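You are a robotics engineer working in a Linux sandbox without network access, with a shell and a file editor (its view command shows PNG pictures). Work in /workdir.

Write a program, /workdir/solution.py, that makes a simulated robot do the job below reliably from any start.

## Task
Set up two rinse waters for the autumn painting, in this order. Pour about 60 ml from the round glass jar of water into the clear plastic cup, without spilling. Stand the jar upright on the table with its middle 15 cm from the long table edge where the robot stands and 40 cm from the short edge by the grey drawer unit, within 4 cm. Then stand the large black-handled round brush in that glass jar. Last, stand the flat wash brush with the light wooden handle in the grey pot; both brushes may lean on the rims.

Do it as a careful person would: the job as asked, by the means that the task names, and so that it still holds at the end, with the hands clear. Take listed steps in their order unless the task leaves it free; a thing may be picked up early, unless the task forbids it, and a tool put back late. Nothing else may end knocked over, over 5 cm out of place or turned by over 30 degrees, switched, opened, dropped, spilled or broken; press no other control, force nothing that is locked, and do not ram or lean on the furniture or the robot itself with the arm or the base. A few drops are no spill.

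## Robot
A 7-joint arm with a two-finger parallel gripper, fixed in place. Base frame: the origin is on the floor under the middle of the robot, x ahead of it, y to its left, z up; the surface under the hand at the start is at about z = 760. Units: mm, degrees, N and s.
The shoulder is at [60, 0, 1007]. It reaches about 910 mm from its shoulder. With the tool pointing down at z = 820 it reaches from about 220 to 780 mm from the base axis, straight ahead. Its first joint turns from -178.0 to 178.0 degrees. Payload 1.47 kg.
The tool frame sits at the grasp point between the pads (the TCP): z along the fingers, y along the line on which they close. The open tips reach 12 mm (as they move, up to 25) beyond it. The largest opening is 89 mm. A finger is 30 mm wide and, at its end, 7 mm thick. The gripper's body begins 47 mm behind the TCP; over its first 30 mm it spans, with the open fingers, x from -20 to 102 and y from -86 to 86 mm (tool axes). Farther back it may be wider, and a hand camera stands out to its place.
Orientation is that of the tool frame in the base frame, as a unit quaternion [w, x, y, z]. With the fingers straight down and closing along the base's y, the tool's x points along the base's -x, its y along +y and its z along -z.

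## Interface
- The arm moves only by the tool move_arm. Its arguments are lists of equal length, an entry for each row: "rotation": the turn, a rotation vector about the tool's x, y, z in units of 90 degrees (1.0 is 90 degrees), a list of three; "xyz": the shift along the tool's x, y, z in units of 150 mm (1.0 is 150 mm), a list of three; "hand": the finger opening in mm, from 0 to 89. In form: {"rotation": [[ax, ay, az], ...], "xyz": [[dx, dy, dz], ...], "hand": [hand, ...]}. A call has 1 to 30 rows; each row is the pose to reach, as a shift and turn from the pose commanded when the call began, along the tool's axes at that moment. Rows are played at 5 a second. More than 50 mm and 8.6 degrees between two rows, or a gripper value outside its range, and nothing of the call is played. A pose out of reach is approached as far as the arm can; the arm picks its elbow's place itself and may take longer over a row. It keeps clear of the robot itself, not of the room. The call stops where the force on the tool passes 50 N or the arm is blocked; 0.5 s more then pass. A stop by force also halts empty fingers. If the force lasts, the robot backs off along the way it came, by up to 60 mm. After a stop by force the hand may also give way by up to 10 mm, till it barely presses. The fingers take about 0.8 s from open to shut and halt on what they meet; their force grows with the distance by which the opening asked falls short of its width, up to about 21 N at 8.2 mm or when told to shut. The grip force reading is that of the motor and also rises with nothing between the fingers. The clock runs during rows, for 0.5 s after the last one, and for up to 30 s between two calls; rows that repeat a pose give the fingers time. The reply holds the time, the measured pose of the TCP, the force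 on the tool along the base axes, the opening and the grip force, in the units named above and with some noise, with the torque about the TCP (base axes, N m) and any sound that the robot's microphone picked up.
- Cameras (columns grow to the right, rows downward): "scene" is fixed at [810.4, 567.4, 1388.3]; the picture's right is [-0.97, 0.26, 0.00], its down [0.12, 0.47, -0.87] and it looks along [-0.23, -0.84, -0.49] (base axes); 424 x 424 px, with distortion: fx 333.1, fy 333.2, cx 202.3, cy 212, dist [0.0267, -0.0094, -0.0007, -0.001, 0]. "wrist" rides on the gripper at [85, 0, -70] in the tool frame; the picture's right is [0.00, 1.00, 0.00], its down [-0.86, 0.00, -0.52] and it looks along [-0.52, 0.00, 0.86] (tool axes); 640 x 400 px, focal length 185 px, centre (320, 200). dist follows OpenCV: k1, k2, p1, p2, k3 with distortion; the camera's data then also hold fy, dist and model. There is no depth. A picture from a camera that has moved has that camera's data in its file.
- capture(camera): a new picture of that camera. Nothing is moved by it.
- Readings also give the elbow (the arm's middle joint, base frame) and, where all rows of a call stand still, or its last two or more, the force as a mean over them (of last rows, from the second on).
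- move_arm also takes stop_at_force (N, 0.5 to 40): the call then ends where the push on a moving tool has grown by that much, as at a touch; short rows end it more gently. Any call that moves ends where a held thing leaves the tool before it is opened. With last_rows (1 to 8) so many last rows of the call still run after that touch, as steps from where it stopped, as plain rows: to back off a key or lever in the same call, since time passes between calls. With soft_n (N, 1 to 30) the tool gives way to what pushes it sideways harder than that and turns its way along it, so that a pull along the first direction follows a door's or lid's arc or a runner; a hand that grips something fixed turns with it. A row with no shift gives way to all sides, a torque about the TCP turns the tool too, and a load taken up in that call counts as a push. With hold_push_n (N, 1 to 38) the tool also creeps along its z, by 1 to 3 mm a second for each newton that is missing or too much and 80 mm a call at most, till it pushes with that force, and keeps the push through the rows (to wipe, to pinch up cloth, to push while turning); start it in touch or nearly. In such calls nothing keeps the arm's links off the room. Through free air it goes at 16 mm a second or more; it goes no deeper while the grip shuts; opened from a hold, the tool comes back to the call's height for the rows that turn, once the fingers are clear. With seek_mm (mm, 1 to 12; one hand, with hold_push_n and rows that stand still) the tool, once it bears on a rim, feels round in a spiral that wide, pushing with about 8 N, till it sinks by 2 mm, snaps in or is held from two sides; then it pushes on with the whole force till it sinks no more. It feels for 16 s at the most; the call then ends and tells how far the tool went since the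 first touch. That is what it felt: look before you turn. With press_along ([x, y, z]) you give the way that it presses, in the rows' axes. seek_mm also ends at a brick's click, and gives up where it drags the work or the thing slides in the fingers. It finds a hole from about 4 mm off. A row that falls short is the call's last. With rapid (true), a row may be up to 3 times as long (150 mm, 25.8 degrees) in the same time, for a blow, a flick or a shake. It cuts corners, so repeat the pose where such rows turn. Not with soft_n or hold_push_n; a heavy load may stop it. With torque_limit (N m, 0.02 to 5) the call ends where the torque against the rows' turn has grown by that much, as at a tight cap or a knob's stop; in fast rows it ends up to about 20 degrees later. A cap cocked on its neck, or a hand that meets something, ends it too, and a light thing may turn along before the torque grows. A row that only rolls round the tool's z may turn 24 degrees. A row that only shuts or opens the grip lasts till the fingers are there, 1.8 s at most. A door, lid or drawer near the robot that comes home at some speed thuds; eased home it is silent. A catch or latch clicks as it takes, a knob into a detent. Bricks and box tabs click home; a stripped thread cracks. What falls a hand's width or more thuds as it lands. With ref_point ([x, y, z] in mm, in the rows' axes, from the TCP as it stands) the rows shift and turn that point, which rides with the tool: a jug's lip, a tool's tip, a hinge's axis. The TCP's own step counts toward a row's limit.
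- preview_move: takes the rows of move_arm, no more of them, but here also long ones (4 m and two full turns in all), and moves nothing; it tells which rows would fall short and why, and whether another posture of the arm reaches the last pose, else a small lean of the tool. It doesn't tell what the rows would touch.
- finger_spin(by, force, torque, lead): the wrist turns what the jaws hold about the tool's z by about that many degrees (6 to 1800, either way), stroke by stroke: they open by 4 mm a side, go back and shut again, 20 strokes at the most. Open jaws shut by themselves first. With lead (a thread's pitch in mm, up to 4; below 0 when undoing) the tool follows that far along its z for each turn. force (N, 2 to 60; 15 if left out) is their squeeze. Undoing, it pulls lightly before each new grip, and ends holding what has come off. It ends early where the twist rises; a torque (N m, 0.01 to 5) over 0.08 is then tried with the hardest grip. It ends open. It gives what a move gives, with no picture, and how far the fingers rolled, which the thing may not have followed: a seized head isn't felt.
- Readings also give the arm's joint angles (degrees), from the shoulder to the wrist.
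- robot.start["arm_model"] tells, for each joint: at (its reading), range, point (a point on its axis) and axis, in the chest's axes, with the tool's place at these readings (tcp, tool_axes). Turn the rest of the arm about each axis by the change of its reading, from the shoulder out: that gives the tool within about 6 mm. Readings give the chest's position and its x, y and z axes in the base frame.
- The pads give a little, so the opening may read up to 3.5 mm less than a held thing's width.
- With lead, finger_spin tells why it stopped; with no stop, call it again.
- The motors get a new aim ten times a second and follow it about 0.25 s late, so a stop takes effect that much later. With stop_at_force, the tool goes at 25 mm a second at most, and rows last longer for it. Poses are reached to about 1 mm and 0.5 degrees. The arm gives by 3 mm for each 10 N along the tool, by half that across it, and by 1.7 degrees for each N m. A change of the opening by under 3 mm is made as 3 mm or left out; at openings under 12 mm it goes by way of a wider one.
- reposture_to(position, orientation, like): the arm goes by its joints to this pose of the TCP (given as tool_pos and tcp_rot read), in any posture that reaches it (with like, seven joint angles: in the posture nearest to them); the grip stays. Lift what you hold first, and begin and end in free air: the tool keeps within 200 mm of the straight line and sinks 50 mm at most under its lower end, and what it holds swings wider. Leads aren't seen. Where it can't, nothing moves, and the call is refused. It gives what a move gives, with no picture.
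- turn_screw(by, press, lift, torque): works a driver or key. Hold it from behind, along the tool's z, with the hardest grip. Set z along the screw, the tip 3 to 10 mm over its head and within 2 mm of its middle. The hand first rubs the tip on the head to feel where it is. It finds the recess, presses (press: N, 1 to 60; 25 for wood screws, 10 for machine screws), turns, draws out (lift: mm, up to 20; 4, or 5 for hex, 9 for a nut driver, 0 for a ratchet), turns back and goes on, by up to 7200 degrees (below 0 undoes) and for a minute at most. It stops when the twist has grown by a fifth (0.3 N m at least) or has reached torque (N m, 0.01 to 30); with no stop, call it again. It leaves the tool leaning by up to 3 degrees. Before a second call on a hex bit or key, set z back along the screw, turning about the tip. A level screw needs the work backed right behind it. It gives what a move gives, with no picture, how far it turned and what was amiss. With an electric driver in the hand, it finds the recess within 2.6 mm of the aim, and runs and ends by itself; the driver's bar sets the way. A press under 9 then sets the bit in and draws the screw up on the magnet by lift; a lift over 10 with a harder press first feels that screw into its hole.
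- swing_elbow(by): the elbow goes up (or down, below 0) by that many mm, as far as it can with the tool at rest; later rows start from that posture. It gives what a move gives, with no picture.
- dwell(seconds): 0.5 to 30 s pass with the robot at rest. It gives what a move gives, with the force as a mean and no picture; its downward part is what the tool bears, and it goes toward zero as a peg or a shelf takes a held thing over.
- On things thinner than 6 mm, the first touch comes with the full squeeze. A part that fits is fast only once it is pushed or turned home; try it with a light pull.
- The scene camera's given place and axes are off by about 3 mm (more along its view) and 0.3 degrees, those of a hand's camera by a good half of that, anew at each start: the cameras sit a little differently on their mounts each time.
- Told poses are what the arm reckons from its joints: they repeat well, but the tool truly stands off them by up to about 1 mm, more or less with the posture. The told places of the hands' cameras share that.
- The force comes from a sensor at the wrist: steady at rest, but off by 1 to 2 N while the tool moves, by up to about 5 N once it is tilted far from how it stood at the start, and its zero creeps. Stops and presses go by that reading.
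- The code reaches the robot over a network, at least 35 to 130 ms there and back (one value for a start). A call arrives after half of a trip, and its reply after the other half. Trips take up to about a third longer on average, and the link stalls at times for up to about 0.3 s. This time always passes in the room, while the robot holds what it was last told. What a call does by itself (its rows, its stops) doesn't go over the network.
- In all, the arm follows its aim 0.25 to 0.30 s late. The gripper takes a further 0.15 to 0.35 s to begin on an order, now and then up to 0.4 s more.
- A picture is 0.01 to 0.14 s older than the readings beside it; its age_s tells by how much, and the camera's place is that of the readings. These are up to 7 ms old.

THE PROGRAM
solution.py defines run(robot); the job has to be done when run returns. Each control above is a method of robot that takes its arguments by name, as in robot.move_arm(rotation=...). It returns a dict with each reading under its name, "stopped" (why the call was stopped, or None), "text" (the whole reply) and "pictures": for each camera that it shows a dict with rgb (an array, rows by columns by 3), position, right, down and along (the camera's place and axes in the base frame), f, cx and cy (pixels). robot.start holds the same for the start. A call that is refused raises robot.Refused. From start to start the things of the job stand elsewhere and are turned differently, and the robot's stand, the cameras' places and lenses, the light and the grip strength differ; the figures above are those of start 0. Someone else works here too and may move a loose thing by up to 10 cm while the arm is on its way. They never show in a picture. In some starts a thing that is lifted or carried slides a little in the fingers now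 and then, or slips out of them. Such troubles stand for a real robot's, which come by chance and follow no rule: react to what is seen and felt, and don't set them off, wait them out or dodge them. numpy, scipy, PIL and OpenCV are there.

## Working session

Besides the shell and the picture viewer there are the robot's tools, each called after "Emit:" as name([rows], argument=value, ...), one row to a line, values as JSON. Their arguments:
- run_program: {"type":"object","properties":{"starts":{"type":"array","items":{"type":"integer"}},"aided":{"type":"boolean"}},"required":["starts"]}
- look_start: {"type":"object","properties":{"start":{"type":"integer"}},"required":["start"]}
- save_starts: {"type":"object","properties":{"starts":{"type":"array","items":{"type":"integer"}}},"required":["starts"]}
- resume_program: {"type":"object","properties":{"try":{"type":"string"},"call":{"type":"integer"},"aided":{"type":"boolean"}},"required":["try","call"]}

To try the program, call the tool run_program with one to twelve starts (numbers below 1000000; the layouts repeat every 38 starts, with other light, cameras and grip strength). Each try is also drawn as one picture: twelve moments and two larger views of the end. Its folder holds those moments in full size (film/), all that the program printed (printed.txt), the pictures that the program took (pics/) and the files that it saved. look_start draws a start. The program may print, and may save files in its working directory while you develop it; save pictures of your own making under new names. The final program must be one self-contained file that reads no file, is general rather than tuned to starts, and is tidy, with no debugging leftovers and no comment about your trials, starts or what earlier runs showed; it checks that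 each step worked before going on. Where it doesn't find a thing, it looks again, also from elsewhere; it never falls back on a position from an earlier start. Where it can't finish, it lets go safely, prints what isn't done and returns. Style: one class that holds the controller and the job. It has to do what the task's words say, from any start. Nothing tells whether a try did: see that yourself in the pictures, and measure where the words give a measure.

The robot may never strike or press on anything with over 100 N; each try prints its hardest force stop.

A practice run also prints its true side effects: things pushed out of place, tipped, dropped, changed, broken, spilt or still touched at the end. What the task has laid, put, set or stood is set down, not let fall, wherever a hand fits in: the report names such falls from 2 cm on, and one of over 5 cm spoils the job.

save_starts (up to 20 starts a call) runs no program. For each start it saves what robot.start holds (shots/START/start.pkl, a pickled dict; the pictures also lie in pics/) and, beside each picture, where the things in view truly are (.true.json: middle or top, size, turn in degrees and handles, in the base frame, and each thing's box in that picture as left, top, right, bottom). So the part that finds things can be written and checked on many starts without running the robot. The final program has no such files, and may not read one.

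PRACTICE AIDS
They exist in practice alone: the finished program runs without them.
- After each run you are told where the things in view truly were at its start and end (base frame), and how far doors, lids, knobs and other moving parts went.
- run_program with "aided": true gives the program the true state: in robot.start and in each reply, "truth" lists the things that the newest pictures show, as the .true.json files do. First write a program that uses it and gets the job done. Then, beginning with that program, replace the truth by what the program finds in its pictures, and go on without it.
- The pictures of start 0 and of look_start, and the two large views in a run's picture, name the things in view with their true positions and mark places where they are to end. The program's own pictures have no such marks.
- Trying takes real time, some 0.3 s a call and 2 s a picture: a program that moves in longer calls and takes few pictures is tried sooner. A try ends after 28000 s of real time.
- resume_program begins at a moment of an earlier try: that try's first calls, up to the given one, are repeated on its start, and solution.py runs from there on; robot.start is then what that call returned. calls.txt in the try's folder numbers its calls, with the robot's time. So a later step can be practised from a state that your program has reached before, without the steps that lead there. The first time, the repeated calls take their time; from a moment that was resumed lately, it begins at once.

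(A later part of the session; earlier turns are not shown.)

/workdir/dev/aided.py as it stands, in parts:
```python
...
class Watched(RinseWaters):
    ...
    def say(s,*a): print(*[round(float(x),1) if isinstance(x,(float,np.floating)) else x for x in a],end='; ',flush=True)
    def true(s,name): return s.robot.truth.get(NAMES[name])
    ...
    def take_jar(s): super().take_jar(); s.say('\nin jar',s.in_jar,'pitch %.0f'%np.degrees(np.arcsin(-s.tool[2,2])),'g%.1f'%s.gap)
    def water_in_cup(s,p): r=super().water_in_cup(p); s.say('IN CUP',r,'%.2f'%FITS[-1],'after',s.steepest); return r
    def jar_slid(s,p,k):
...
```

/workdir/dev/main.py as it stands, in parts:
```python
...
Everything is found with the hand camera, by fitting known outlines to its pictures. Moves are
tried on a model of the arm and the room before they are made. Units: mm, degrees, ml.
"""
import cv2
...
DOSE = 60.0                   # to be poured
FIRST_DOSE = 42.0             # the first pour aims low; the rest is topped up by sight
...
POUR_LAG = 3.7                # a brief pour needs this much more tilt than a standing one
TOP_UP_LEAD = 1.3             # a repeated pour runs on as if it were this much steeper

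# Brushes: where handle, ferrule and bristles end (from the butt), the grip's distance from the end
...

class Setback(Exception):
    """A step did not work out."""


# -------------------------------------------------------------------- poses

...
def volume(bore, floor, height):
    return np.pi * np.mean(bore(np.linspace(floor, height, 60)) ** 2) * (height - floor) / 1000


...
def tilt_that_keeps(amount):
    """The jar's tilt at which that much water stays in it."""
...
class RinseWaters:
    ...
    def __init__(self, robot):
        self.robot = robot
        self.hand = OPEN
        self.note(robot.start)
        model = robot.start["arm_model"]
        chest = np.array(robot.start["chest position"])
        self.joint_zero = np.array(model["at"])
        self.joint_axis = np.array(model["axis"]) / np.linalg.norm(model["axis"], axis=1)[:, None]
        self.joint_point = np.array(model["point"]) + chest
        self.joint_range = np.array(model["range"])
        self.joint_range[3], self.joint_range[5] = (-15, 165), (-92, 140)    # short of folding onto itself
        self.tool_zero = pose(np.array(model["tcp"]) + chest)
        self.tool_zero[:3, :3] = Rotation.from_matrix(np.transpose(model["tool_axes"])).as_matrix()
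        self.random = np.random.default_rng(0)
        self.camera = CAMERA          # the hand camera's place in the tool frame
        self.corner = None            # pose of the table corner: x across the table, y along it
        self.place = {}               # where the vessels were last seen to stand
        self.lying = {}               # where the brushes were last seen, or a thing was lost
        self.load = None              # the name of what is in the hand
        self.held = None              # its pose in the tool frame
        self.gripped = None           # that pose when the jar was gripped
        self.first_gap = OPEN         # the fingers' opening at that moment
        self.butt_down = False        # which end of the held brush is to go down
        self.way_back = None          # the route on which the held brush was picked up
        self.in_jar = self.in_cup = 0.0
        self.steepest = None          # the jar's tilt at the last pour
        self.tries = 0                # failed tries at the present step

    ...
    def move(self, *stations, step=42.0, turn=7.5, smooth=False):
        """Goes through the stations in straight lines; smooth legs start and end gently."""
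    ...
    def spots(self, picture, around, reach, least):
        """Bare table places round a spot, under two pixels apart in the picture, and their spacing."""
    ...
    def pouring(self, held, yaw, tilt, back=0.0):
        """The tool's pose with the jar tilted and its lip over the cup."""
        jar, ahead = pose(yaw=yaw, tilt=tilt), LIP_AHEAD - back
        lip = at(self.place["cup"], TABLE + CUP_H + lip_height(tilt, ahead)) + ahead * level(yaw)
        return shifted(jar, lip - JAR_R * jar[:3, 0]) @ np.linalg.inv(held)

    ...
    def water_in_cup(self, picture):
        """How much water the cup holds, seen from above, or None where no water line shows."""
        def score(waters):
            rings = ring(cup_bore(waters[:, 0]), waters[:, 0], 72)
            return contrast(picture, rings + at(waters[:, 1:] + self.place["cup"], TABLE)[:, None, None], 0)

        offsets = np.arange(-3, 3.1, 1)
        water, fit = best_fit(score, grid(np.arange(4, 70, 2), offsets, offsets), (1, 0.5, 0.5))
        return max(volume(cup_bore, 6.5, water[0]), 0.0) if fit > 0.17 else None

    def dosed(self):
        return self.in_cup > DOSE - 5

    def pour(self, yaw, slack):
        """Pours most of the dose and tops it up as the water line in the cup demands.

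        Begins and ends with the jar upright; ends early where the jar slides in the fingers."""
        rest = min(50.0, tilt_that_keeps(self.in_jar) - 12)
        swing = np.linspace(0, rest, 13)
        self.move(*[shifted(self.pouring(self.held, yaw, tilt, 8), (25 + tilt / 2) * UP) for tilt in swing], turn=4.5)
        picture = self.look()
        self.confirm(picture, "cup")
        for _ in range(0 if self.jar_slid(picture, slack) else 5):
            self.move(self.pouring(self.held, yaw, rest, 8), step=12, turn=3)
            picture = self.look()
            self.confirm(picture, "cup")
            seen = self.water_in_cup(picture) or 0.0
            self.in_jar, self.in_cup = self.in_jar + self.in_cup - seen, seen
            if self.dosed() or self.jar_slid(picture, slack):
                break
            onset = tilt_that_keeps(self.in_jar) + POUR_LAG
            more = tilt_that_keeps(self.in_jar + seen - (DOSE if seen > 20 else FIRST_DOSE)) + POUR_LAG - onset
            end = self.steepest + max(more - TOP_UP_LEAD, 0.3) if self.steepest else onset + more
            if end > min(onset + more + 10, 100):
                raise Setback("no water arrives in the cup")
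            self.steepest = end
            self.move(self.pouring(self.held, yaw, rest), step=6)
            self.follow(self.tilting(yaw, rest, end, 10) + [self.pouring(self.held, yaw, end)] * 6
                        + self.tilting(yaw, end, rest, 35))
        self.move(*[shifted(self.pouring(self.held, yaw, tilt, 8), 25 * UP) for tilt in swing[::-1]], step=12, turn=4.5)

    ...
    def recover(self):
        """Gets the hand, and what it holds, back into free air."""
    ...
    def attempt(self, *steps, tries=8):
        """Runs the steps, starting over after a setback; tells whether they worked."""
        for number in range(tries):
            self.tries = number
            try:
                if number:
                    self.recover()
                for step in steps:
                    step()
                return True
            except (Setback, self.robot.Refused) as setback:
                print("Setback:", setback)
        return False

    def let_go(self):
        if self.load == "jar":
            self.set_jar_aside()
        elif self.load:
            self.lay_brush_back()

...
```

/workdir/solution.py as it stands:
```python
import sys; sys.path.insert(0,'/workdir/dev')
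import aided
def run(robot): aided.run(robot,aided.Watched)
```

```bash
cd /workdir && for d in runs/00[7-9]* runs/01*; do echo -n "$(basename $d): "; grep -o -h "in jar [0-9.]*\( pitch [0-9]*\)\?\|IN CUP [0-9][0-9.]* [0-9.]* after [0-9.]*" $d/printed.txt | tr '\n' '|'; echo; done; cd dev; python3 -c "
from main import *
for a in (160,150,120,110,100,90): print(a,tilt_that_keeps(a))"; grep -h -i "ml" ../runs/*/printed.txt | grep -v "Done" | head -20; ls ../runs/017_start0
```

```text
007_start135: 
007_start173: 
007_start21: 
007_start211: 
007_start59: 
007_start97: 
008_start5: 
009_start0: 
009_start1: 
009_start2: 
009_start7: 
010_start0: 
010_start10: 
010_start2: 
010_start21: 
010_start30: 
010_start34: 
011_start0: in jar 149.1|
011_start30: in jar 157.7|
011_start7: in jar 152.3|
012_start0: in jar 155.5 pitch 28|IN CUP 48.7 0.51 after 73.7|IN CUP 61.3 0.55 after 75.7|
012_start30: in jar 161.8 pitch 28|IN CUP 42.0 0.51 after 72.7|IN CUP 63.6 0.54 after 75.7|
012_start34: in jar 151.3 pitch 28|IN CUP 56.7 0.58 after 74.4|
013_start13: in jar 154.4 pitch 28|IN CUP 50.6 0.53 after 73.9|IN CUP 68.0 0.57 after 75.5|
013_start2: in jar 154.4 pitch 28|IN CUP 51.1 0.45 after 73.9|IN CUP 67.8 0.54 after 75.4|
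013_start30: in jar 168.0 pitch 28|IN CUP 35.8 0.49 after 71.7|IN CUP 35.2 0.48 after 71.7|IN CUP 60.8 0.52 after 75.7|
013_start34: in jar 152.3 pitch 28|IN CUP 52.1 0.47 after 74.2|IN CUP 70.3 0.51 after 75.6|
013_start7: in jar 151.3 pitch 28|IN CUP 54.0 0.46 after 74.4|IN CUP 69.1 0.47 after 75.5|
014_start22: in jar 152.3 pitch 28|IN CUP 49.9 0.41 after 74.2|IN CUP 63.7 0.44 after 74.7|
014_start31: in jar 152.3 pitch 28|IN CUP 54.7 0.38 after 74.2|IN CUP 64.7 0.43 after 74.5|
014_start35: in jar 157.6 pitch 28|IN CUP 46.5 0.54 after 73.4|IN CUP 63.0 0.57 after 74.4|
015_start0: 
015_start31: 
016_start0: in jar 156.5 pitch 20|
016_start11: in jar 154.4 pitch 28|IN CUP 49.6 0.54 after 73.9|IN CUP 61.7 0.57 after 74.4|
016_start22: in jar 152.3 pitch 28|IN CUP 53.2 0.37 after 74.2|IN CUP 64.3 0.44 after 74.5|
016_start27: in jar 154.4 pitch 28|IN CUP 50.0 0.56 after 73.9|IN CUP 64.0 0.61 after 74.3|
016_start31: in jar 153.4 pitch 28|IN CUP 61.4 0.39 after 74.1|
017_start0: in jar 155.5 pitch 20|IN CUP 57.5 0.52 after 73.7|
017_start31: in jar 153.4 pitch 28|IN CUP 54.0 0.41 after 74.1|IN CUP 65.9 0.45 after 74.4|
017_start34: in jar 151.3 pitch 28|IN CUP 54.7 0.58 after 74.4|IN CUP 68.0 0.61 after 74.7|
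160 62.848944319384685
150 64.32369572304566
120 68.96414698755441
110 70.60168233334356
100 72.28978483328805
90 74.03561510879133
rate 20 ahead 5 F -3.27 -2.61 ml 67
rate 40 ahead 5 F -3.58 -2.95 ml 64
rate 2 ahead 5 F -3.33 -2.57 ml 78
rate 10 ahead 20 F -3.16 -2.71 ml 46
rate 5 ahead 5 F -2.91 -2.45 ml 47
rate 10 ahead 5 F -3.48 -2.75 ml 74
[n112 t203]; Not done: pour about 60 ml into the cup; stand the jar at its place; stand the round brush in the jar; stand the flat brush in the pot
calls.pkl
calls.txt
film
film.png
log.pkl
pics
printed.txt
solution.py
```

```bash
cd /workdir/dev && python3 - <<'E'
s=open('main.py').read()
def rep(a,b):
    global s
    assert s.count(a)==1,(s.count(a),a)
    s=s.replace(a,b)
rep('''TOP_UP_LEAD = 1.3             # a repeated pour runs on as if it were this much steeper
''','''RUN_ON = 0.22                 # repeated at the same tilt, a brief pour gives this share again
TOP_UP_RATE = 3.9             # and this much more for each further degree
''')
rep('''        self.steepest = None          # the jar's tilt at the last pour
''','''        self.last_pour = None         # the jar's tilt at the last pour, and the cup's content before it
''')
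rep("volume(cup_bore, 6.5, water[0])","volume(cup_bore, 7.4, water[0])")
a=s.index("            onset = tilt_that_keeps(self.in_jar) + POUR_LAG"); b=s.index("            self.move(self.pouring(self.held, yaw, rest), step=6)")
s=s[:a]+'''            end = self.next_tilt()
            self.last_pour = end, seen
'''+s[b:]
rep('''    def pour(self, yaw, slack):
''','''    def next_tilt(self):
        """The tilt for the next brief pour: from the jar's shape at first, then from what the last one gave."""
        need = (DOSE if self.in_cup > 20 else FIRST_DOSE) - self.in_cup
        by_shape = tilt_that_keeps(self.in_jar - need) + POUR_LAG
        if self.last_pour is None:
            return by_shape
        tilt, before = self.last_pour
        tilt += (need - RUN_ON * (self.in_cup - before)) / TOP_UP_RATE
        if tilt > min(by_shape + 12, 100):
            raise Setback("no water arrives in the cup")
        return tilt

    def pour(self, yaw, slack):
''')
open('main.py','w').write(s)
s=open('aided.py').read()
s=s.replace("'after',s.steepest","'after',s.last_pour and s.last_pour[0]")
open('aided.py','w').write(s)
E
grep -n steepest *.py | grep -v main_v; cd ..; sed -i 's/aided.Watched/aided.PourDump/' solution.py; cat solution.py
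```

```text
import sys; sys.path.insert(0,'/workdir/dev')
import aided
def run(robot): aided.run(robot,aided.PourDump)
```

Emit:
run_program(starts=[1003,20016,300019,4025], aided=true)

```text
start 1003: the program ran to its end; ended at 132 s after 55 calls; force stops 0; side effects: rinse cup tipped; spilled 58 ml or g; rinse cup was pushed out of place; rinse cup is still touched; something was spilt; picture: runs/018_start1003/film.png
truly, at the start (base frame, mm): glass water jar middle [716.0, -281.0, 808.0], turned 79.0 degrees; clear plastic cup middle [242.0, -175.0, 808.0], turned 65.0 degrees; painting table front top [325.0, 130.0, 760.0], turned -90.0 degrees; large round brush middle [517.0, -25.0, 766.0], turned 82.0 degrees; flat wash brush middle [580.0, -600.0, 766.0], turned 86.0 degrees; grey brush pot middle [325.0, -563.0, 820.0], turned -121.0 degrees
truly, at the end (base frame, mm): glass water jar middle [339.0, -362.0, 808.0], turned 0.0 degrees; clear plastic cup middle [263.0, -156.0, 935.0], turned -178.0 degrees; painting table front top [325.0, 130.0, 760.0], turned -90.0 degrees; large round brush middle [517.0, -25.0, 766.0], turned 82.0 degrees; flat wash brush middle [580.0, -600.0, 766.0], turned 86.0 degrees; grey brush pot middle [325.0, -563.0, 820.0], turned -121.0 degrees; colour swatch panel middle [520.0, -390.0, 762.0], turned -93.0 degrees
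truly, parts that move: water spray bottle trigger turns from 0 (shut) to 20 (open) degrees: -0 at the start, -0 to -0 on the way, -0 at the end
cam [0.9 0.6 2.1] 0.66; corner [-1.5 -3. ] -0.4 0.89 0.74; pot #3 1.6 0.66; cup #3 0.4 0.39; [n7 t13]; jar #4 0.5 0.74; 
in jar 155.5 pitch 28 g86.0; carry 35 dq 7; SLID #9 g84.4 0.64; track True 4.6/0.7 tilt 0.4/1 g84.4 0.64; IN CUP None 0.15 after None; IN CUP 46.1 0.53 after 73.7; IN CUP 59.8 0.55 after 74.7; [n39 t98]; carry 35 dq 0; track True 4.6/0.7 tilt 0.2/1 g83.2 0.61; [n48 t111]; [n48 t111]; [n48 t111]; Done, with about 60 ml in the cup.

start 20016: the program ran to its end; ended at 156 s after 61 calls; force stops 0; side effects: rinse cup tipped; spilled 58 ml or g; rinse cup was pushed out of place; rinse cup is still touched; something was spilt; picture: runs/018_start20016/film.png
truly, at the start (base frame, mm): glass water jar middle [946.0, 29.0, 808.0], turned 159.0 degrees; clear plastic cup middle [330.0, 44.0, 808.0], turned 61.0 degrees; painting table front top [325.0, 380.0, 760.0], turned -90.0 degrees; large round brush middle [517.0, 225.0, 766.0], turned 82.0 degrees; flat wash brush middle [580.0, -350.0, 766.0], turned 86.0 degrees; grey brush pot middle [267.0, -281.0, 820.0], turned -16.0 degrees; colour swatch panel middle [520.0, -140.0, 762.0], turned -93.0 degrees
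truly, at the end (base frame, mm): glass water jar middle [335.0, -111.0, 808.0], turned -74.0 degrees; clear plastic cup middle [331.0, 60.0, 933.0], turned -42.0 degrees; painting table front top [325.0, 380.0, 760.0], turned -90.0 degrees; large round brush middle [517.0, 225.0, 766.0], turned 82.0 degrees; flat wash brush middle [580.0, -350.0, 766.0], turned 86.0 degrees; grey brush pot middle [267.0, -281.0, 820.0], turned -16.0 degrees; colour swatch panel middle [520.0, -140.0, 762.0], turned -93.0 degrees; mixing tray middle [682.0, 197.0, 771.0], turned -91.0 degrees; paint palette middle [688.0, 194.0, 771.0], turned -91.0 degrees; blue wash dish middle [690.0, -150.0, 781.0], turned -90.0 degrees
truly, parts that move: water spray bottle trigger turns from 0 (shut) to 20 (open) degrees: -0 at the start, -0 to -0 on the way, -0 at the end
cam [ 2.2  0.4 -1.6] 0.61; corner [-11.1  -0.6] -0.7 0.59 0.87; pot #3 0.8 0.53; cup #3 2.3 0.50; [n7 t24]; jar #4 1.9 0.52; jar #7 3.3 0.43; 
in jar 152.3 pitch 28 g85.5; carry 43 dq 1; IN CUP None 0.05 after None; IN CUP 48.4 0.66 after 74.2; SLID #12 g84.8 0.56; SLID #13 g84.8 0.58; track True 2.9/0.3 tilt 0.4/1 g84.8 0.58; IN CUP 50.2 0.72 after 74.2; IN CUP 57.8 0.69 after 73.9; [n45 t121]; carry 44 dq 1; SLID #17 g83.7 0.59; track True 8.1/1.2 tilt 1.4/0 g83.7 0.59; [n54 t135]; [n54 t135]; [n54 t135]; Done, with about 58 ml in the cup.

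start 300019: the program ran to its end; ended at 107 s after 56 calls; force stops 0; side effects: rinse cup tipped; spilled 59 ml or g; rinse cup was pushed out of place; rinse cup is still touched; something was spilt; picture: runs/018_start300019/film.png
truly, at the start (base frame, mm): glass water jar middle [944.0, -21.0, 808.0], turned -166.0 degrees; clear plastic cup middle [351.0, -147.0, 808.0], turned 122.0 degrees; painting table front top [325.0, 80.0, 760.0], turned -90.0 degrees; large round brush middle [517.0, -75.0, 766.0], turned 82.0 degrees; flat wash brush middle [580.0, -650.0, 766.0], turned 86.0 degrees; grey brush pot middle [325.0, -689.0, 820.0], turned -67.0 degrees; autumn painting middle [648.0, 197.0, 898.0], turned -90.0 degrees; easel frame middle [654.0, 184.0, 887.0], turned to 33.2 degrees (shut 33.0, open 60.0); grey drawing board middle [678.0, 251.0, 908.0], turned -90.0 degrees; easel top clamp middle [806.0, 182.0, 1006.0], slid to -0.0 (shut 0.0, open 85.0); table easel middle [680.0, 175.0, 784.0], turned -90.0 degrees; easel prop middle [764.0, 182.0, 820.0], turned to 0.2 degrees (shut 0.0, open -30.0)
truly, at the end (base frame, mm): glass water jar middle [342.0, -409.0, 808.0], turned -176.0 degrees; clear plastic cup middle [338.0, -171.0, 937.0], turned 163.0 degrees; painting table front top [325.0, 80.0, 760.0], turned -90.0 degrees; large round brush middle [517.0, -75.0, 766.0], turned 82.0 degrees; flat wash brush middle [580.0, -650.0, 766.0], turned 86.0 degrees; grey brush pot middle [325.0, -689.0, 820.0], turned -67.0 degrees; mixing tray middle [682.0, -103.0, 771.0], turned -91.0 degrees; colour swatch panel middle [520.0, -440.0, 762.0], turned -93.0 degrees; paint palette middle [688.0, -106.0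, 771.0], turned -91.0 degrees
truly, parts that move: easel frame turns from 33 (shut) to 60 (open) degrees: 33.2 at the start, 33.2 to 33.2 on the way, 33.2 at the end; easel top clamp slides from 0 (shut) to 85 (open) mm: -0 at the start, -0 to -0 on the way, -0 at the end; easel prop turns from 0 (shut) to -30 (open) degrees: 0.2 at the start, 0.2 to 0.2 on the way, 0.2 at the end
cam [ 2.9 -0.3 -1. ] 0.65; corner [ 0.5 -2. ] -0.0 0.92 0.79; pot #3 2.9 0.65; cup #3 1.7 0.47; [n7 t12]; jar #4 2.7 0.53; 
in jar 157.6 pitch 28 g86.4; carry 30 dq 6; IN CUP None 0.08 after None; IN CUP 45.2 0.53 after 73.4; IN CUP 61.7 0.58 after 74.6; [n40 t76]; carry 28 dq 2; [n49 t91]; [n49 t91]; [n49 t91]; Done, with about 62 ml in the cup.

start 4025: the program ran to its end; ended at 135 s after 56 calls; force stops 0; side effects: rinse cup tipped; spilled 64 ml or g; rinse cup was pushed out of place; rinse cup is still touched; something was spilt; picture: runs/018_start4025/film.png
truly, at the start (base frame, mm): glass water jar middle [948.0, 25.0, 808.0], turned 177.0 degrees; clear plastic cup middle [409.0, 218.0, 808.0], turned 119.0 degrees; painting table front top [325.0, 380.0, 760.0], turned -90.0 degrees; large round brush middle [517.0, 225.0, 766.0], turned 82.0 degrees; flat wash brush middle [609.0, -371.0, 766.0], turned 93.0 degrees; grey brush pot middle [350.0, -268.0, 820.0], turned 27.0 degrees; water spray bottle trigger middle [709.0, -401.0, 940.0], turned to -0.0 degrees (shut 0.0, open 20.0); rigger brush middle [490.0, -350.0, 763.0], turned 88.0 degrees; fine round brush middle [535.0, -350.0, 763.0], turned 93.0 degrees; colour swatch panel middle [520.0, -140.0, 762.0], turned -93.0 degrees; water spray bottle middle [720.0, -430.0, 872.0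], turned -70.0 degrees; sponge middle [700.0, -280.0, 776.0]; blue wash dish middle [690.0, -150.0, 781.0], turned -90.0 degrees
truly, at the end (base frame, mm): glass water jar middle [337.0, -108.0, 808.0], turned 49.0 degrees; clear plastic cup middle [389.0, 237.0, 937.0], turned -10.0 degrees; painting table front top [325.0, 380.0, 760.0], turned -90.0 degrees; large round brush middle [517.0, 225.0, 766.0], turned 82.0 degrees; flat wash brush middle [609.0, -371.0, 766.0], turned 93.0 degrees; grey brush pot middle [350.0, -268.0, 820.0], turned 27.0 degrees; mixing tray middle [682.0, 197.0, 771.0], turned -91.0 degrees; paint palette middle [688.0, 194.0, 771.0], turned -91.0 degrees; easel frame middle [654.0, 484.0, 887.0], turned to 33.2 degrees (shut 33.0, open 60.0); autumn painting middle [648.0, 497.0, 898.0], turned -90.0 degrees; table easel middle [680.0, 475.0, 784.0], turned -90.0 degrees; colour swatch panel middle [520.0, -140.0, 762.0], turned -93.0 degrees; grey drawing board middle [678.0, 551.0, 908.0], turned -90.0 degrees
truly, parts that move: water spray bottle trigger turns from 0 (shut) to 20 (open) degrees: -0 at the start, -0 to -0 on the way, -0 at the end; easel top clamp slides from 0 (shut) to 85 (open) mm: -0 at the start, -0 to -0 on the way, -0 at the end; easel frame turns from 33 (shut) to 60 (open) degrees: 33.2 at the start, 33.2 to 33.2 on the way, 33.2 at the end; easel prop turns from 0 (shut) to -30 (open) degrees: 0.2 at the start, 0.2 to 0.2 on the way, 0.2 at the end
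cam [-1.3  0.7  1.1] 0.64; corner [-8.6  0.3] -0.5 0.67 0.91; pot #3 1.4 0.67; cup #3 0.9 0.53; [n7 t12]; jar #4 2.4 0.45; 
in jar 160.7 pitch 28 g85.7; carry 41 dq 1; IN CUP None 0.06 after None; IN CUP 39.8 0.41 after 72.9; IN CUP 64.2 0.48 after 75.8; [n39 t100]; carry 35 dq 1; [n49 t117]; [n49 t117]; [n49 t117]; Done, with about 64 ml in the cup.
```

```bash
cd /workdir/dev && cat >> aided.py <<'E'
class Forced(Watched):
    """forces the rare paths once each"""
    regrip=1; wrong=1; back=2
    def track_jar(s):
        r=super().track_jar()
        if s.regrip and s.in_cup>20 and not s.dosed(): return False
        return r
    def jar_slid(s,p,k):
        return super().jar_slid(p,k) or (s.regrip and s.in_cup>20 and not s.dosed())
    def set_jar_aside(s):
        super().set_jar_aside(); s.regrip=0; s.say('ASIDE',s.place['jar'],s.true('jar')['centre'])
    def set_jar_down(s,spots):
        if len(spots)==1 and s.wrong:
            s.wrong=0; super().set_jar_down([spots[0]+(45,0)]); s.say('WRONG'); raise Setback('forced')
        super().set_jar_down(spots)
    def brush_turned(s,p,k):
        r=super().brush_turned(p,k)
        if s.back==(2 if s.load=='round brush' else 1):
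            s.back-=1; n=s.load; s.recover(); s.let_go(); s.say('LAID',s.true(n)['centre']); raise Setback('forced')
        return r
E
cd ..; sed -i 's/aided.PourDump/aided.Forced/' solution.py
```

```text
(no output)
```

Emit:
run_program(starts=[1142,2058,3050], aided=true)

```text
start 1142: the program ran to its end; ended at 419 s after 225 calls; force stops 0; side effects: none; picture: runs/019_start1142/film.png
truly, at the start (base frame, mm): glass water jar middle [764.0, -199.0, 808.0], turned 20.0 degrees; clear plastic cup middle [474.0, 86.0, 808.0], turned 140.0 degrees; painting table front top [375.0, 180.0, 760.0], turned -90.0 degrees; large round brush middle [567.0, 25.0, 766.0], turned 82.0 degrees; flat wash brush middle [648.0, -551.0, 766.0], turned 104.0 degrees; grey brush pot middle [306.0, -446.0, 820.0], turned -104.0 degrees
truly, at the end (base frame, mm): glass water jar middle [390.0, -310.0, 808.0], turned -149.0 degrees; clear plastic cup middle [474.0, 86.0, 808.0], turned 140.0 degrees; painting table front top [375.0, 180.0, 760.0], turned -90.0 degrees; large round brush middle [374.0, -337.0, 865.0], turned 60.0 degrees; flat wash brush middle [288.0, -456.0, 854.0], turned -151.0 degrees; grey brush pot middle [306.0, -446.0, 820.0], turned -104.0 degrees
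truly, parts that move: water spray bottle trigger turns from 0 (shut) to 20 (open) degrees: -0 at the start, -0 to -0 on the way, -0 at the end; easel frame turns from 33 (shut) to 60 (open) degrees: 33.2 at the start, 33.2 to 33.2 on the way, 33.2 at the end; easel prop turns from 0 (shut) to -30 (open) degrees: 0.2 at the start, 0.2 to 0.2 on the way, 0.2 at the end; dial turns from 0 (shut) to 355 (open) degrees: 0 at the start, 0 to 0 on the way, 0 at the end
cam [-1.6  1.2  4.2] 0.69; corner [ 2.5 -5.1] 0.5 0.64 0.94; pot #3 1.2 0.67; cup #3 0.9 0.55; [n7 t11]; jar #4 0.2 0.66; 
in jar 150.2 pitch 28 g84.8; carry 31 dq 3; IN CUP None 0.06 after None; IN CUP 52.8 0.31 after 74.6; track True 1.3/2.2 tilt 2.2/0 g84.8 0.60; Setback: the jar slid too far in the fingers
track True 1.2/1.7 tilt 0.4/2 g84.8 0.61; carry 30 dq 1; track True 0.9/0.9 tilt 1.2/2 g84.8 0.52; ASIDE [ 428.5 -233.5] [430.0, -233.0, 808.0]; jar #16 1.8 0.68; 
in jar 103.9 pitch 28 g86.5; carry 27 dq 0; IN CUP 52.8 0.34 after 74.6; IN CUP 58.7 0.42 after 73.4; [n76 t167]; carry 27 dq 1; WRONG; Setback: forced
jar #26 1.0 0.68; 
in jar 99.7 pitch 28 g86.5; carry 22 dq 1; [n111 t223]; round #33 [ 1.6 -0.3 -0.4] 0.91; round #34 [ 1.3 -0.1  0.3] 0.93; round #35 [ 26.  -14.2   0.9] 0.74; Setback: the round brush is not where it was
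round #36 [0.7 0.3 0.3] 0.88; round #37 [-0.3  0.5  0.5] 0.94; round #38 [-1.4 -0.1  0. ] 0.86; lean 0 cant -0 g9.6; jar #39 1.8 0.54; 4/0.83; LAID [533.0, -20.0, 766.0]; Setback: forced
round #40 [ 2.3  0.  -0.1] 0.89; round #41 [1.7 0.4 0.3] 0.94; round #42 [ 0.2  0.4 -0. ] 0.84; lean 0 cant 0 g10.0; jar #43 1.4 0.54; 4/0.91; 5/0.91; 3/0.90; stands True 0.71 
; [n176 t332]; flat  #47 [-1.7  0.4  0.1] 0.74; flat  #48 [ 8.3 -0.  -0. ] 0.89; flat  #49 [ 2.5 -0.3  0.2] 0.81; lean 11 cant -0 g9.6; pot #50 2.9 0.63; 2/0.75; LAID [648.0, -551.0, 766.0]; Setback: forced
flat  #51 [-0.4  0.2  0.3] 0.70; flat  #52 [ 9.8 -1.   0.4] 0.89; flat  #53 [ 2.4 -0.1  0.5] 0.80; lean 11 cant 0 g9.6; pot #54 1.4 0.54; 1/0.87; 3/0.87; 10/0.83; stands True 0.81 
; [n225 t419]; Done, with about 59 ml in the cup.

start 2058: the program ran to its end; ended at 463 s after 231 calls; force stops 0; side effects: none; picture: runs/019_start2058/film.png
truly, at the start (base frame, mm): glass water jar middle [906.0, 79.0, 808.0], turned 134.0 degrees; clear plastic cup middle [254.0, 140.0, 808.0], turned -4.0 degrees; painting table front top [325.0, 480.0, 760.0], turned -90.0 degrees; large round brush middle [517.0, 325.0, 766.0], turned 82.0 degrees; flat wash brush middle [585.0, -321.0, 766.0], turned 80.0 degrees; grey brush pot middle [356.0, -293.0, 820.0], turned -161.0 degrees; water spray bottle trigger middle [709.0, -301.0, 940.0], turned to -0.0 degrees (shut 0.0, open 20.0); rigger brush middle [490.0, -250.0, 763.0], turned 88.0 degrees; fine round brush middle [535.0, -250.0, 763.0], turned 93.0 degrees
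truly, at the end (base frame, mm): glass water jar middle [338.0, -9.0, 808.0], turned -147.0 degrees; clear plastic cup middle [254.0, 140.0, 808.0], turned -4.0 degrees; painting table front top [325.0, 480.0, 760.0], turned -90.0 degrees; large round brush middle [311.0, -26.0, 865.0], turned 31.0 degrees; flat wash brush middle [366.0, -275.0, 854.0], turned 61.0 degrees; grey brush pot middle [356.0, -293.0, 820.0], turned -161.0 degrees; rigger brush middle [490.0, -250.0, 763.0], turned 88.0 degrees; fine round brush middle [535.0, -250.0, 763.0], turned 93.0 degrees
truly, parts that move: water spray bottle trigger turns from 0 (shut) to 20 (open) degrees: -0 at the start, -0 to -0 on the way, -0 at the end; dial turns from 0 (shut) to 355 (open) degrees: 0 at the start, 0 to 0 on the way, 0 at the end; easel frame turns from 33 (shut) to 60 (open) degrees: 33.2 at the start, 33.2 to 33.2 on the way, 33.2 at the end; easel top clamp slides from 0 (shut) to 85 (open) mm: -0 at the start, -0 to -0 on the way, -0 at the end
cam [-0.  -0.2  0.6] 0.67; corner [-6.3 -2.1] -0.3 0.68 0.71; pot #3 0.7 0.73; cup #3 1.4 0.42; [n7 t12]; jar #4 2.3 0.49; 
in jar 152.3 pitch 28 g85.6; Setback: no clear way was found for the jar
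carry 89 dq 1; IN CUP None 0.05 after None; IN CUP 47.5 0.41 after 74.2; track True 1.0/0.3 tilt 0.2/0 g85.6 0.63; Setback: the jar slid too far in the fingers
track True 1.1/0.3 tilt 0.2/0 g85.6 0.62; carry 38 dq 1; track True 0.5/0.5 tilt 0.6/1 g85.6 0.59; ASIDE [378.1 336.8] [378.0, 336.0, 808.0]; jar #17 1.2 0.70; 
in jar 105.9 pitch 28 g86.0; carry 50 dq 0; cup #23 0.4 0.41; IN CUP 50.9 0.44 after 74.2; IN CUP 60.2 0.46 after 73.7; [n79 t206]; carry 43 dq 0; WRONG; Setback: forced
jar #27 2.1 0.72; 
in jar 102.8 pitch 20 g86.3; carry 32 dq 1; [n114 t264]; round #34 [-0.2  0.7 -0.6] 0.90; round #35 [-2.1 -0.4 -0.4] 0.92; round #36 [-1.6  0.7  0.8] 0.71; Setback: the round brush is not where it was
round #37 [-0.9  1.5  0.2] 0.93; round #38 [-2.7  0.7  0.3] 0.96; round #39 [-1.2  0.1 -0.1] 0.85; lean -0 cant -0 g10.0; jar #40 1.2 0.59; 3/0.87; LAID [479.0, 290.0, 766.0]; Setback: forced
round #41 [0.4 1.  0.5] 0.92; round #42 [-1.7 -0.1  0.6] 0.94; round #43 [ 0.2 -0.1  0.3] 0.87; lean 0 cant -0 g10.0; jar #44 2.6 0.57; 2/0.90; 2/0.90; 2/0.86; stands True 0.74 
; [n179 t374]; flat  #48 [-1.   1.3 -0.5] 0.97; flat  #49 [3.7 1.2 0.5] 0.90; flat  #50 [3.8 0.9 0.6] 0.85; lean 5 cant -0 g9.6; pot #51 4.3 0.57; 3/0.79; LAID [584.0, -322.0, 766.0]; Setback: forced
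flat  #52 [ 1.6  0.6 -1.3] 0.93; flat  #53 [3.9 0.9 0.4] 0.92; flat  #54 [3.9 0.7 0.3] 0.85; lean 5 cant -0 g9.6; pot #55 4.8 0.57; 4/0.82; 4/0.75; 6/0.72; stands True 0.85 
; [n231 t463]; Done, with about 60 ml in the cup.

start 3050: the program ran to its end; ended at 400 s after 194 calls; force stops 0; side effects: none; picture: runs/019_start3050/film.png
truly, at the start (base frame, mm): glass water jar middle [958.0, -8.0, 808.0], turned -129.0 degrees; clear plastic cup middle [318.0, 10.0, 808.0], turned 72.0 degrees; painting table front top [325.0, 180.0, 760.0], turned -90.0 degrees; large round brush middle [517.0, 25.0, 766.0], turned 82.0 degrees; flat wash brush middle [580.0, -550.0, 766.0], turned 86.0 degrees; grey brush pot middle [366.0, -608.0, 820.0], turned 11.0 degrees; autumn painting middle [648.0, 297.0, 898.0], turned -90.0 degrees; easel frame middle [654.0, 284.0, 887.0], turned to 33.2 degrees (shut 33.0, open 60.0)
truly, at the end (base frame, mm): glass water jar middle [339.0, -309.0, 808.0], turned -58.0 degrees; clear plastic cup middle [318.0, 10.0, 808.0], turned 72.0 degrees; painting table front top [325.0, 180.0, 760.0], turned -90.0 degrees; large round brush middle [308.0, -318.0, 865.0], turned 16.0 degrees; flat wash brush middle [386.0, -608.0, 854.0], turned 0.0 degrees; grey brush pot middle [366.0, -608.0, 820.0], turned 11.0 degrees; rigger brush middle [490.0, -550.0, 763.0], turned 88.0 degrees; fine round brush middle [535.0, -550.0, 763.0], turned 93.0 degrees
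truly, parts that move: easel frame turns from 33 (shut) to 60 (open) degrees: 33.2 at the start, 33.2 to 33.2 on the way, 33.2 at the end; easel top clamp slides from 0 (shut) to 85 (open) mm: -0 at the start, -0 to -0 on the way, -0 at the end; easel prop turns from 0 (shut) to -30 (open) degrees: 0.2 at the start, 0.2 to 0.2 on the way, 0.2 at the end; water spray bottle trigger turns from 0 (shut) to 20 (open) degrees: -0 at the start, -0 to -0 on the way, -0 at the end; dial turns from 0 (shut) to 355 (open) degrees: 0 at the start, 0 to 0 on the way, 0 at the end
cam [ 0.2 -0.3 -2.2] 0.69; corner [-1.1 -0.9] 0.0 0.93 0.76; pot #3 1.9 0.60; cup #3 1.1 0.53; [n7 t12]; jar #4 1.6 0.54; 
in jar 155.5 pitch 28 g85.9; carry 44 dq 3; IN CUP None 0.06 after None; IN CUP 46.8 0.50 after 73.7; SLID #13 g83.6 0.64; track True 6.0/0.1 tilt 0.4/1 g83.6 0.64; Setback: the jar slid too far in the fingers
track True 5.9/0.5 tilt 0.4/1 g83.6 0.65; carry 34 dq 0; track True 6.6/0.8 tilt 0.2/1 g83.6 0.57; ASIDE [ 378.7 -200.9] [378.0, -200.0, 808.0]; jar #16 1.6 0.74; 
in jar 112.2 pitch 29 g85.1; carry 41 dq 1; IN CUP 47.5 0.53 after 73.7; IN CUP 58.4 0.54 after 74.3; [n76 t185]; carry 33 dq 1; Setback: the jar did not come to stand on the table
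carry 23 dq 1; SLID #26 g83.2 0.60; track True 7.8/0.5 tilt 0.8/0 g83.2 0.61; [n91 t208]; round #28 [-0.2  0.5 -0. ] 0.94; round #29 [-0.   0.2  0.1] 0.91; round #30 [-1.8  0.1 -0.1] 0.78; lean 0 cant 0 g9.5; jar #31 0.8 0.60; 2/0.93; LAID [517.0, 21.0, 766.0]; Setback: forced
round #32 [-0.3  0.2 -0.4] 0.95; round #33 [-2.1  0.  -0.1] 0.94; round #34 [-0.3 -0.3 -0.4] 0.82; lean -0 cant 7 g9.9; jar #35 1.4 0.60; 1/0.93; 1/0.94; 3/0.90; stands True 0.76 
; [n144 t300]; flat  #39 [ 1.5  0.7 -0.5] 0.92; flat  #40 [ 3.5 -0.8 -0.2] 0.89; flat  #41 [3.8 0.  0.2] 0.84; lean 5 cant -0 g9.5; pot #42 3.6 0.60; 9/0.84 OFF 6; LAID [581.0, -555.0, 766.0]; Setback: forced
flat  #43 [ 2.3  1.6 -0.6] 0.92; flat  #44 [5.1 0.5 0.1] 0.89; flat  #45 [4.3 0.1 0.2] 0.84; lean 5 cant -0 g9.5; pot #46 3.2 0.61; 9/0.82 OFF 6; 2/0.87 OFF 6; 6/0.82 OFF 8; stands True 0.88 
; [n194 t400]; Done, with about 58 ml in the cup.
```

```bash
cd /workdir/dev && cat calls.py | head -20; python3 calls.py 019_start3050 76-92; python3 calls.py 019_start2058 18-30
```

```text
import pickle,numpy as np,sys
from main import *
np.set_printoptions(precision=1,suppress=True)
run=sys.argv[1]; rng=[tuple(map(int,a.split('-'))) for a in sys.argv[2:]]
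C=pickle.load(open(f'/workdir/runs/{run}/calls.pkl','rb')); print(run)
for n,tag,r,*_ in C:
    if any(a<=n<=b for a,b in rng):
        w,x,y,z=r['tcp_rot']; R=Rotation.from_quat([x,y,z,w]).as_matrix()
        print('  ',n,tag[1:3],'t%.1f'%r['t'],r['tool_pos'],np.round(R[:,2]*57.3),r['finger_gap'],r['grasp_force'],r['contact_force'],(r['stopped'] or '')[:40])
019_start3050
   76 ['follow', 'move'] t184.7 [305.1, -41.6, 952.9] [ 13.  49. -27.] 85.1 27.3 [-0.7, -0.5, -2.5] 
   77 ['follow', 'move'] t186.8 [254.7, -143.5, 957.0] [ 13.  49. -27.] 85.1 27.2 [-0.1, 0.4, -3.0] 
   78 ['follow', 'move'] t189.5 [380.2, -311.5, 957.9] [ 36.  36. -27.] 85.1 28.0 [-0.2, 0.1, -2.9] 
   80 ['follow', 'move'] t191.8 [380.6, -312.1, 845.6] [ 36.  35. -27.] 85.1 27.5 [-0.4, 0.3, -2.8] 
   81 ['feel', 'set_jar_down'] t193.7 [381.3, -311.2, 833.1] [ 36.  35. -27.] 83.2 21.7 [-0.5, -0.4, -2.9] stopped in row 6: the force on the tool 
   82 ['follow', 'move'] t195.9 [381.0, -311.5, 957.5] [ 36.  35. -27.] 83.2 27.7 [-0.4, 0.3, -3.3] 
   83 ['follow', 'move'] t197.1 [380.3, -312.0, 956.9] [ 36.  35. -28.] 83.2 27.0 [-0.5, 0.0, -3.1] 
   84 ['follow', 'move'] t198.4 [335.6, -311.5, 957.1] [ 36.  36. -27.] 83.2 28.1 [-0.6, -0.1, -2.8] 
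   86 ['follow', 'move'] t201.2 [334.3, -312.0, 853.1] [ 36.  35. -28.] 83.2 27.9 [-0.6, -0.3, -3.3] 
   87 ['feel', 'set_jar_down'] t204.1 [335.1, -312.2, 826.4] [ 36.  35. -28.] 83.2 27.2 [-0.8, 0.0, -3.0] stopped in row 12: the force on the tool
   88 ['grip', 'release'] t205.4 [335.3, -312.4, 826.6] [ 35.  36. -28.] 88.9 0.1 [-0.4, 0.1, -0.3] 
   89 ['follow', 'move'] t207.0 [291.4, -356.0, 885.5] [ 35.  36. -28.] 88.9 0.0 [-0.3, 0.3, 0.0] 
   90 ['follow', 'move'] t208.4 [292.2, -355.8, 995.7] [ 35.  36. -28.] 88.9 0.0 [-0.9, 0.2, -0.1] 
   92 ['follow', 'move'] t210.1 [291.7, -356.3, 1059.9] [ 35.  36. -28.] 88.9 0.0 [-0.5, 0.4, 0.3] 
019_start2058
   18 ['grip', 'take_jar'] t58.4 [903.2, 78.5, 839.7] [ 49. -11. -27.] 80.4 27.2 [0.7, -0.8, 1.0] 
   19 ['grip', 'take_jar'] t59.7 [903.3, 78.6, 839.7] [ 49. -11. -27.] 88.8 0.0 [0.9, -1.2, 0.8] 
   20 ['follow', 'move'] t61.0 [902.2, 79.7, 818.5] [ 49. -11. -27.] 88.8 0.1 [1.0, -1.2, 1.1] 
   21 ['grip', 'take_jar'] t62.8 [902.1, 79.7, 818.7] [ 49. -11. -27.] 85.6 27.4 [0.9, -1.2, 3.5] 
   23 ['follow', 'move'] t64.5 [901.1, 78.7, 852.6] [ 49. -11. -27.] 85.6 27.8 [1.0, -1.4, -2.5] 
   24 ['follow', 'move'] t69.2 [901.5, 78.3, 956.9] [ 49. -11. -27.] 85.6 27.2 [1.0, -1.4, -2.5] 
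   26 ['follow', 'move'] t74.4 [850.1, -35.3, 957.2] [ 49. -11. -27.] 85.6 27.8 [1.0, -1.3, -2.3] 
   27 ['follow', 'move'] t79.4 [486.8, 184.8, 987.2] [ 45.  23. -27.] 85.6 27.4 [0.2, -1.1, -3.1] 
   28 ['follow', 'move'] t84.3 [267.5, 85.3, 950.3] [-13.  49. -27.] 85.6 27.1 [-1.0, 0.4, -4.4] 
   30 ['follow', 'move'] t88.0 [271.1, 71.9, 963.7] [ -3.  11. -56.] 85.6 28.1 [-0.5, 0.3, -3.5] 
```

```bash
cd /workdir/dev && python3 - <<'E'
s=open('main.py').read()
s=s.replace('''class Setback(Exception):
    """A step did not work out."""


''','')
s=s.replace('raise Setback(','raise RuntimeError(').replace('except (Setback, self.robot.Refused)','except (RuntimeError, self.robot.Refused)')
s=s.replace('''tried on a model of the arm and the room before they are made. Units: mm, degrees, ml.
''','''tried on a model of the arm and the room before they are made. A step that does not work out
raises a RuntimeError and is then tried anew. Units: mm, degrees, ml.
''')
open('main.py','w').write(s)
E
grep -n Setback main.py; sed -i 's/Setback/RuntimeError/g' aided.py fake.py; awk 'length>120{print FILENAME": "FNR": "length}' main.py; python3 -m pyflakes main.py 2>&1 | head; cp main.py ../solution.py; cat > chk.py <<'E'
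import re,sys,glob
E
python3 -c "
print([(n,n%38) for n in [38*k+l for k,l in zip(range(201,260,3),[3,4,8,12,14,16,17,18,19,20])]])"
```

```text
1281:                print("Setback:", setback)
python3.13: No module named pyflakes
[(7641, 3), (7756, 4), (7874, 8), (7992, 12), (8108, 14), (8224, 16), (8339, 17), (8454, 18), (8569, 19), (8684, 20)]
```

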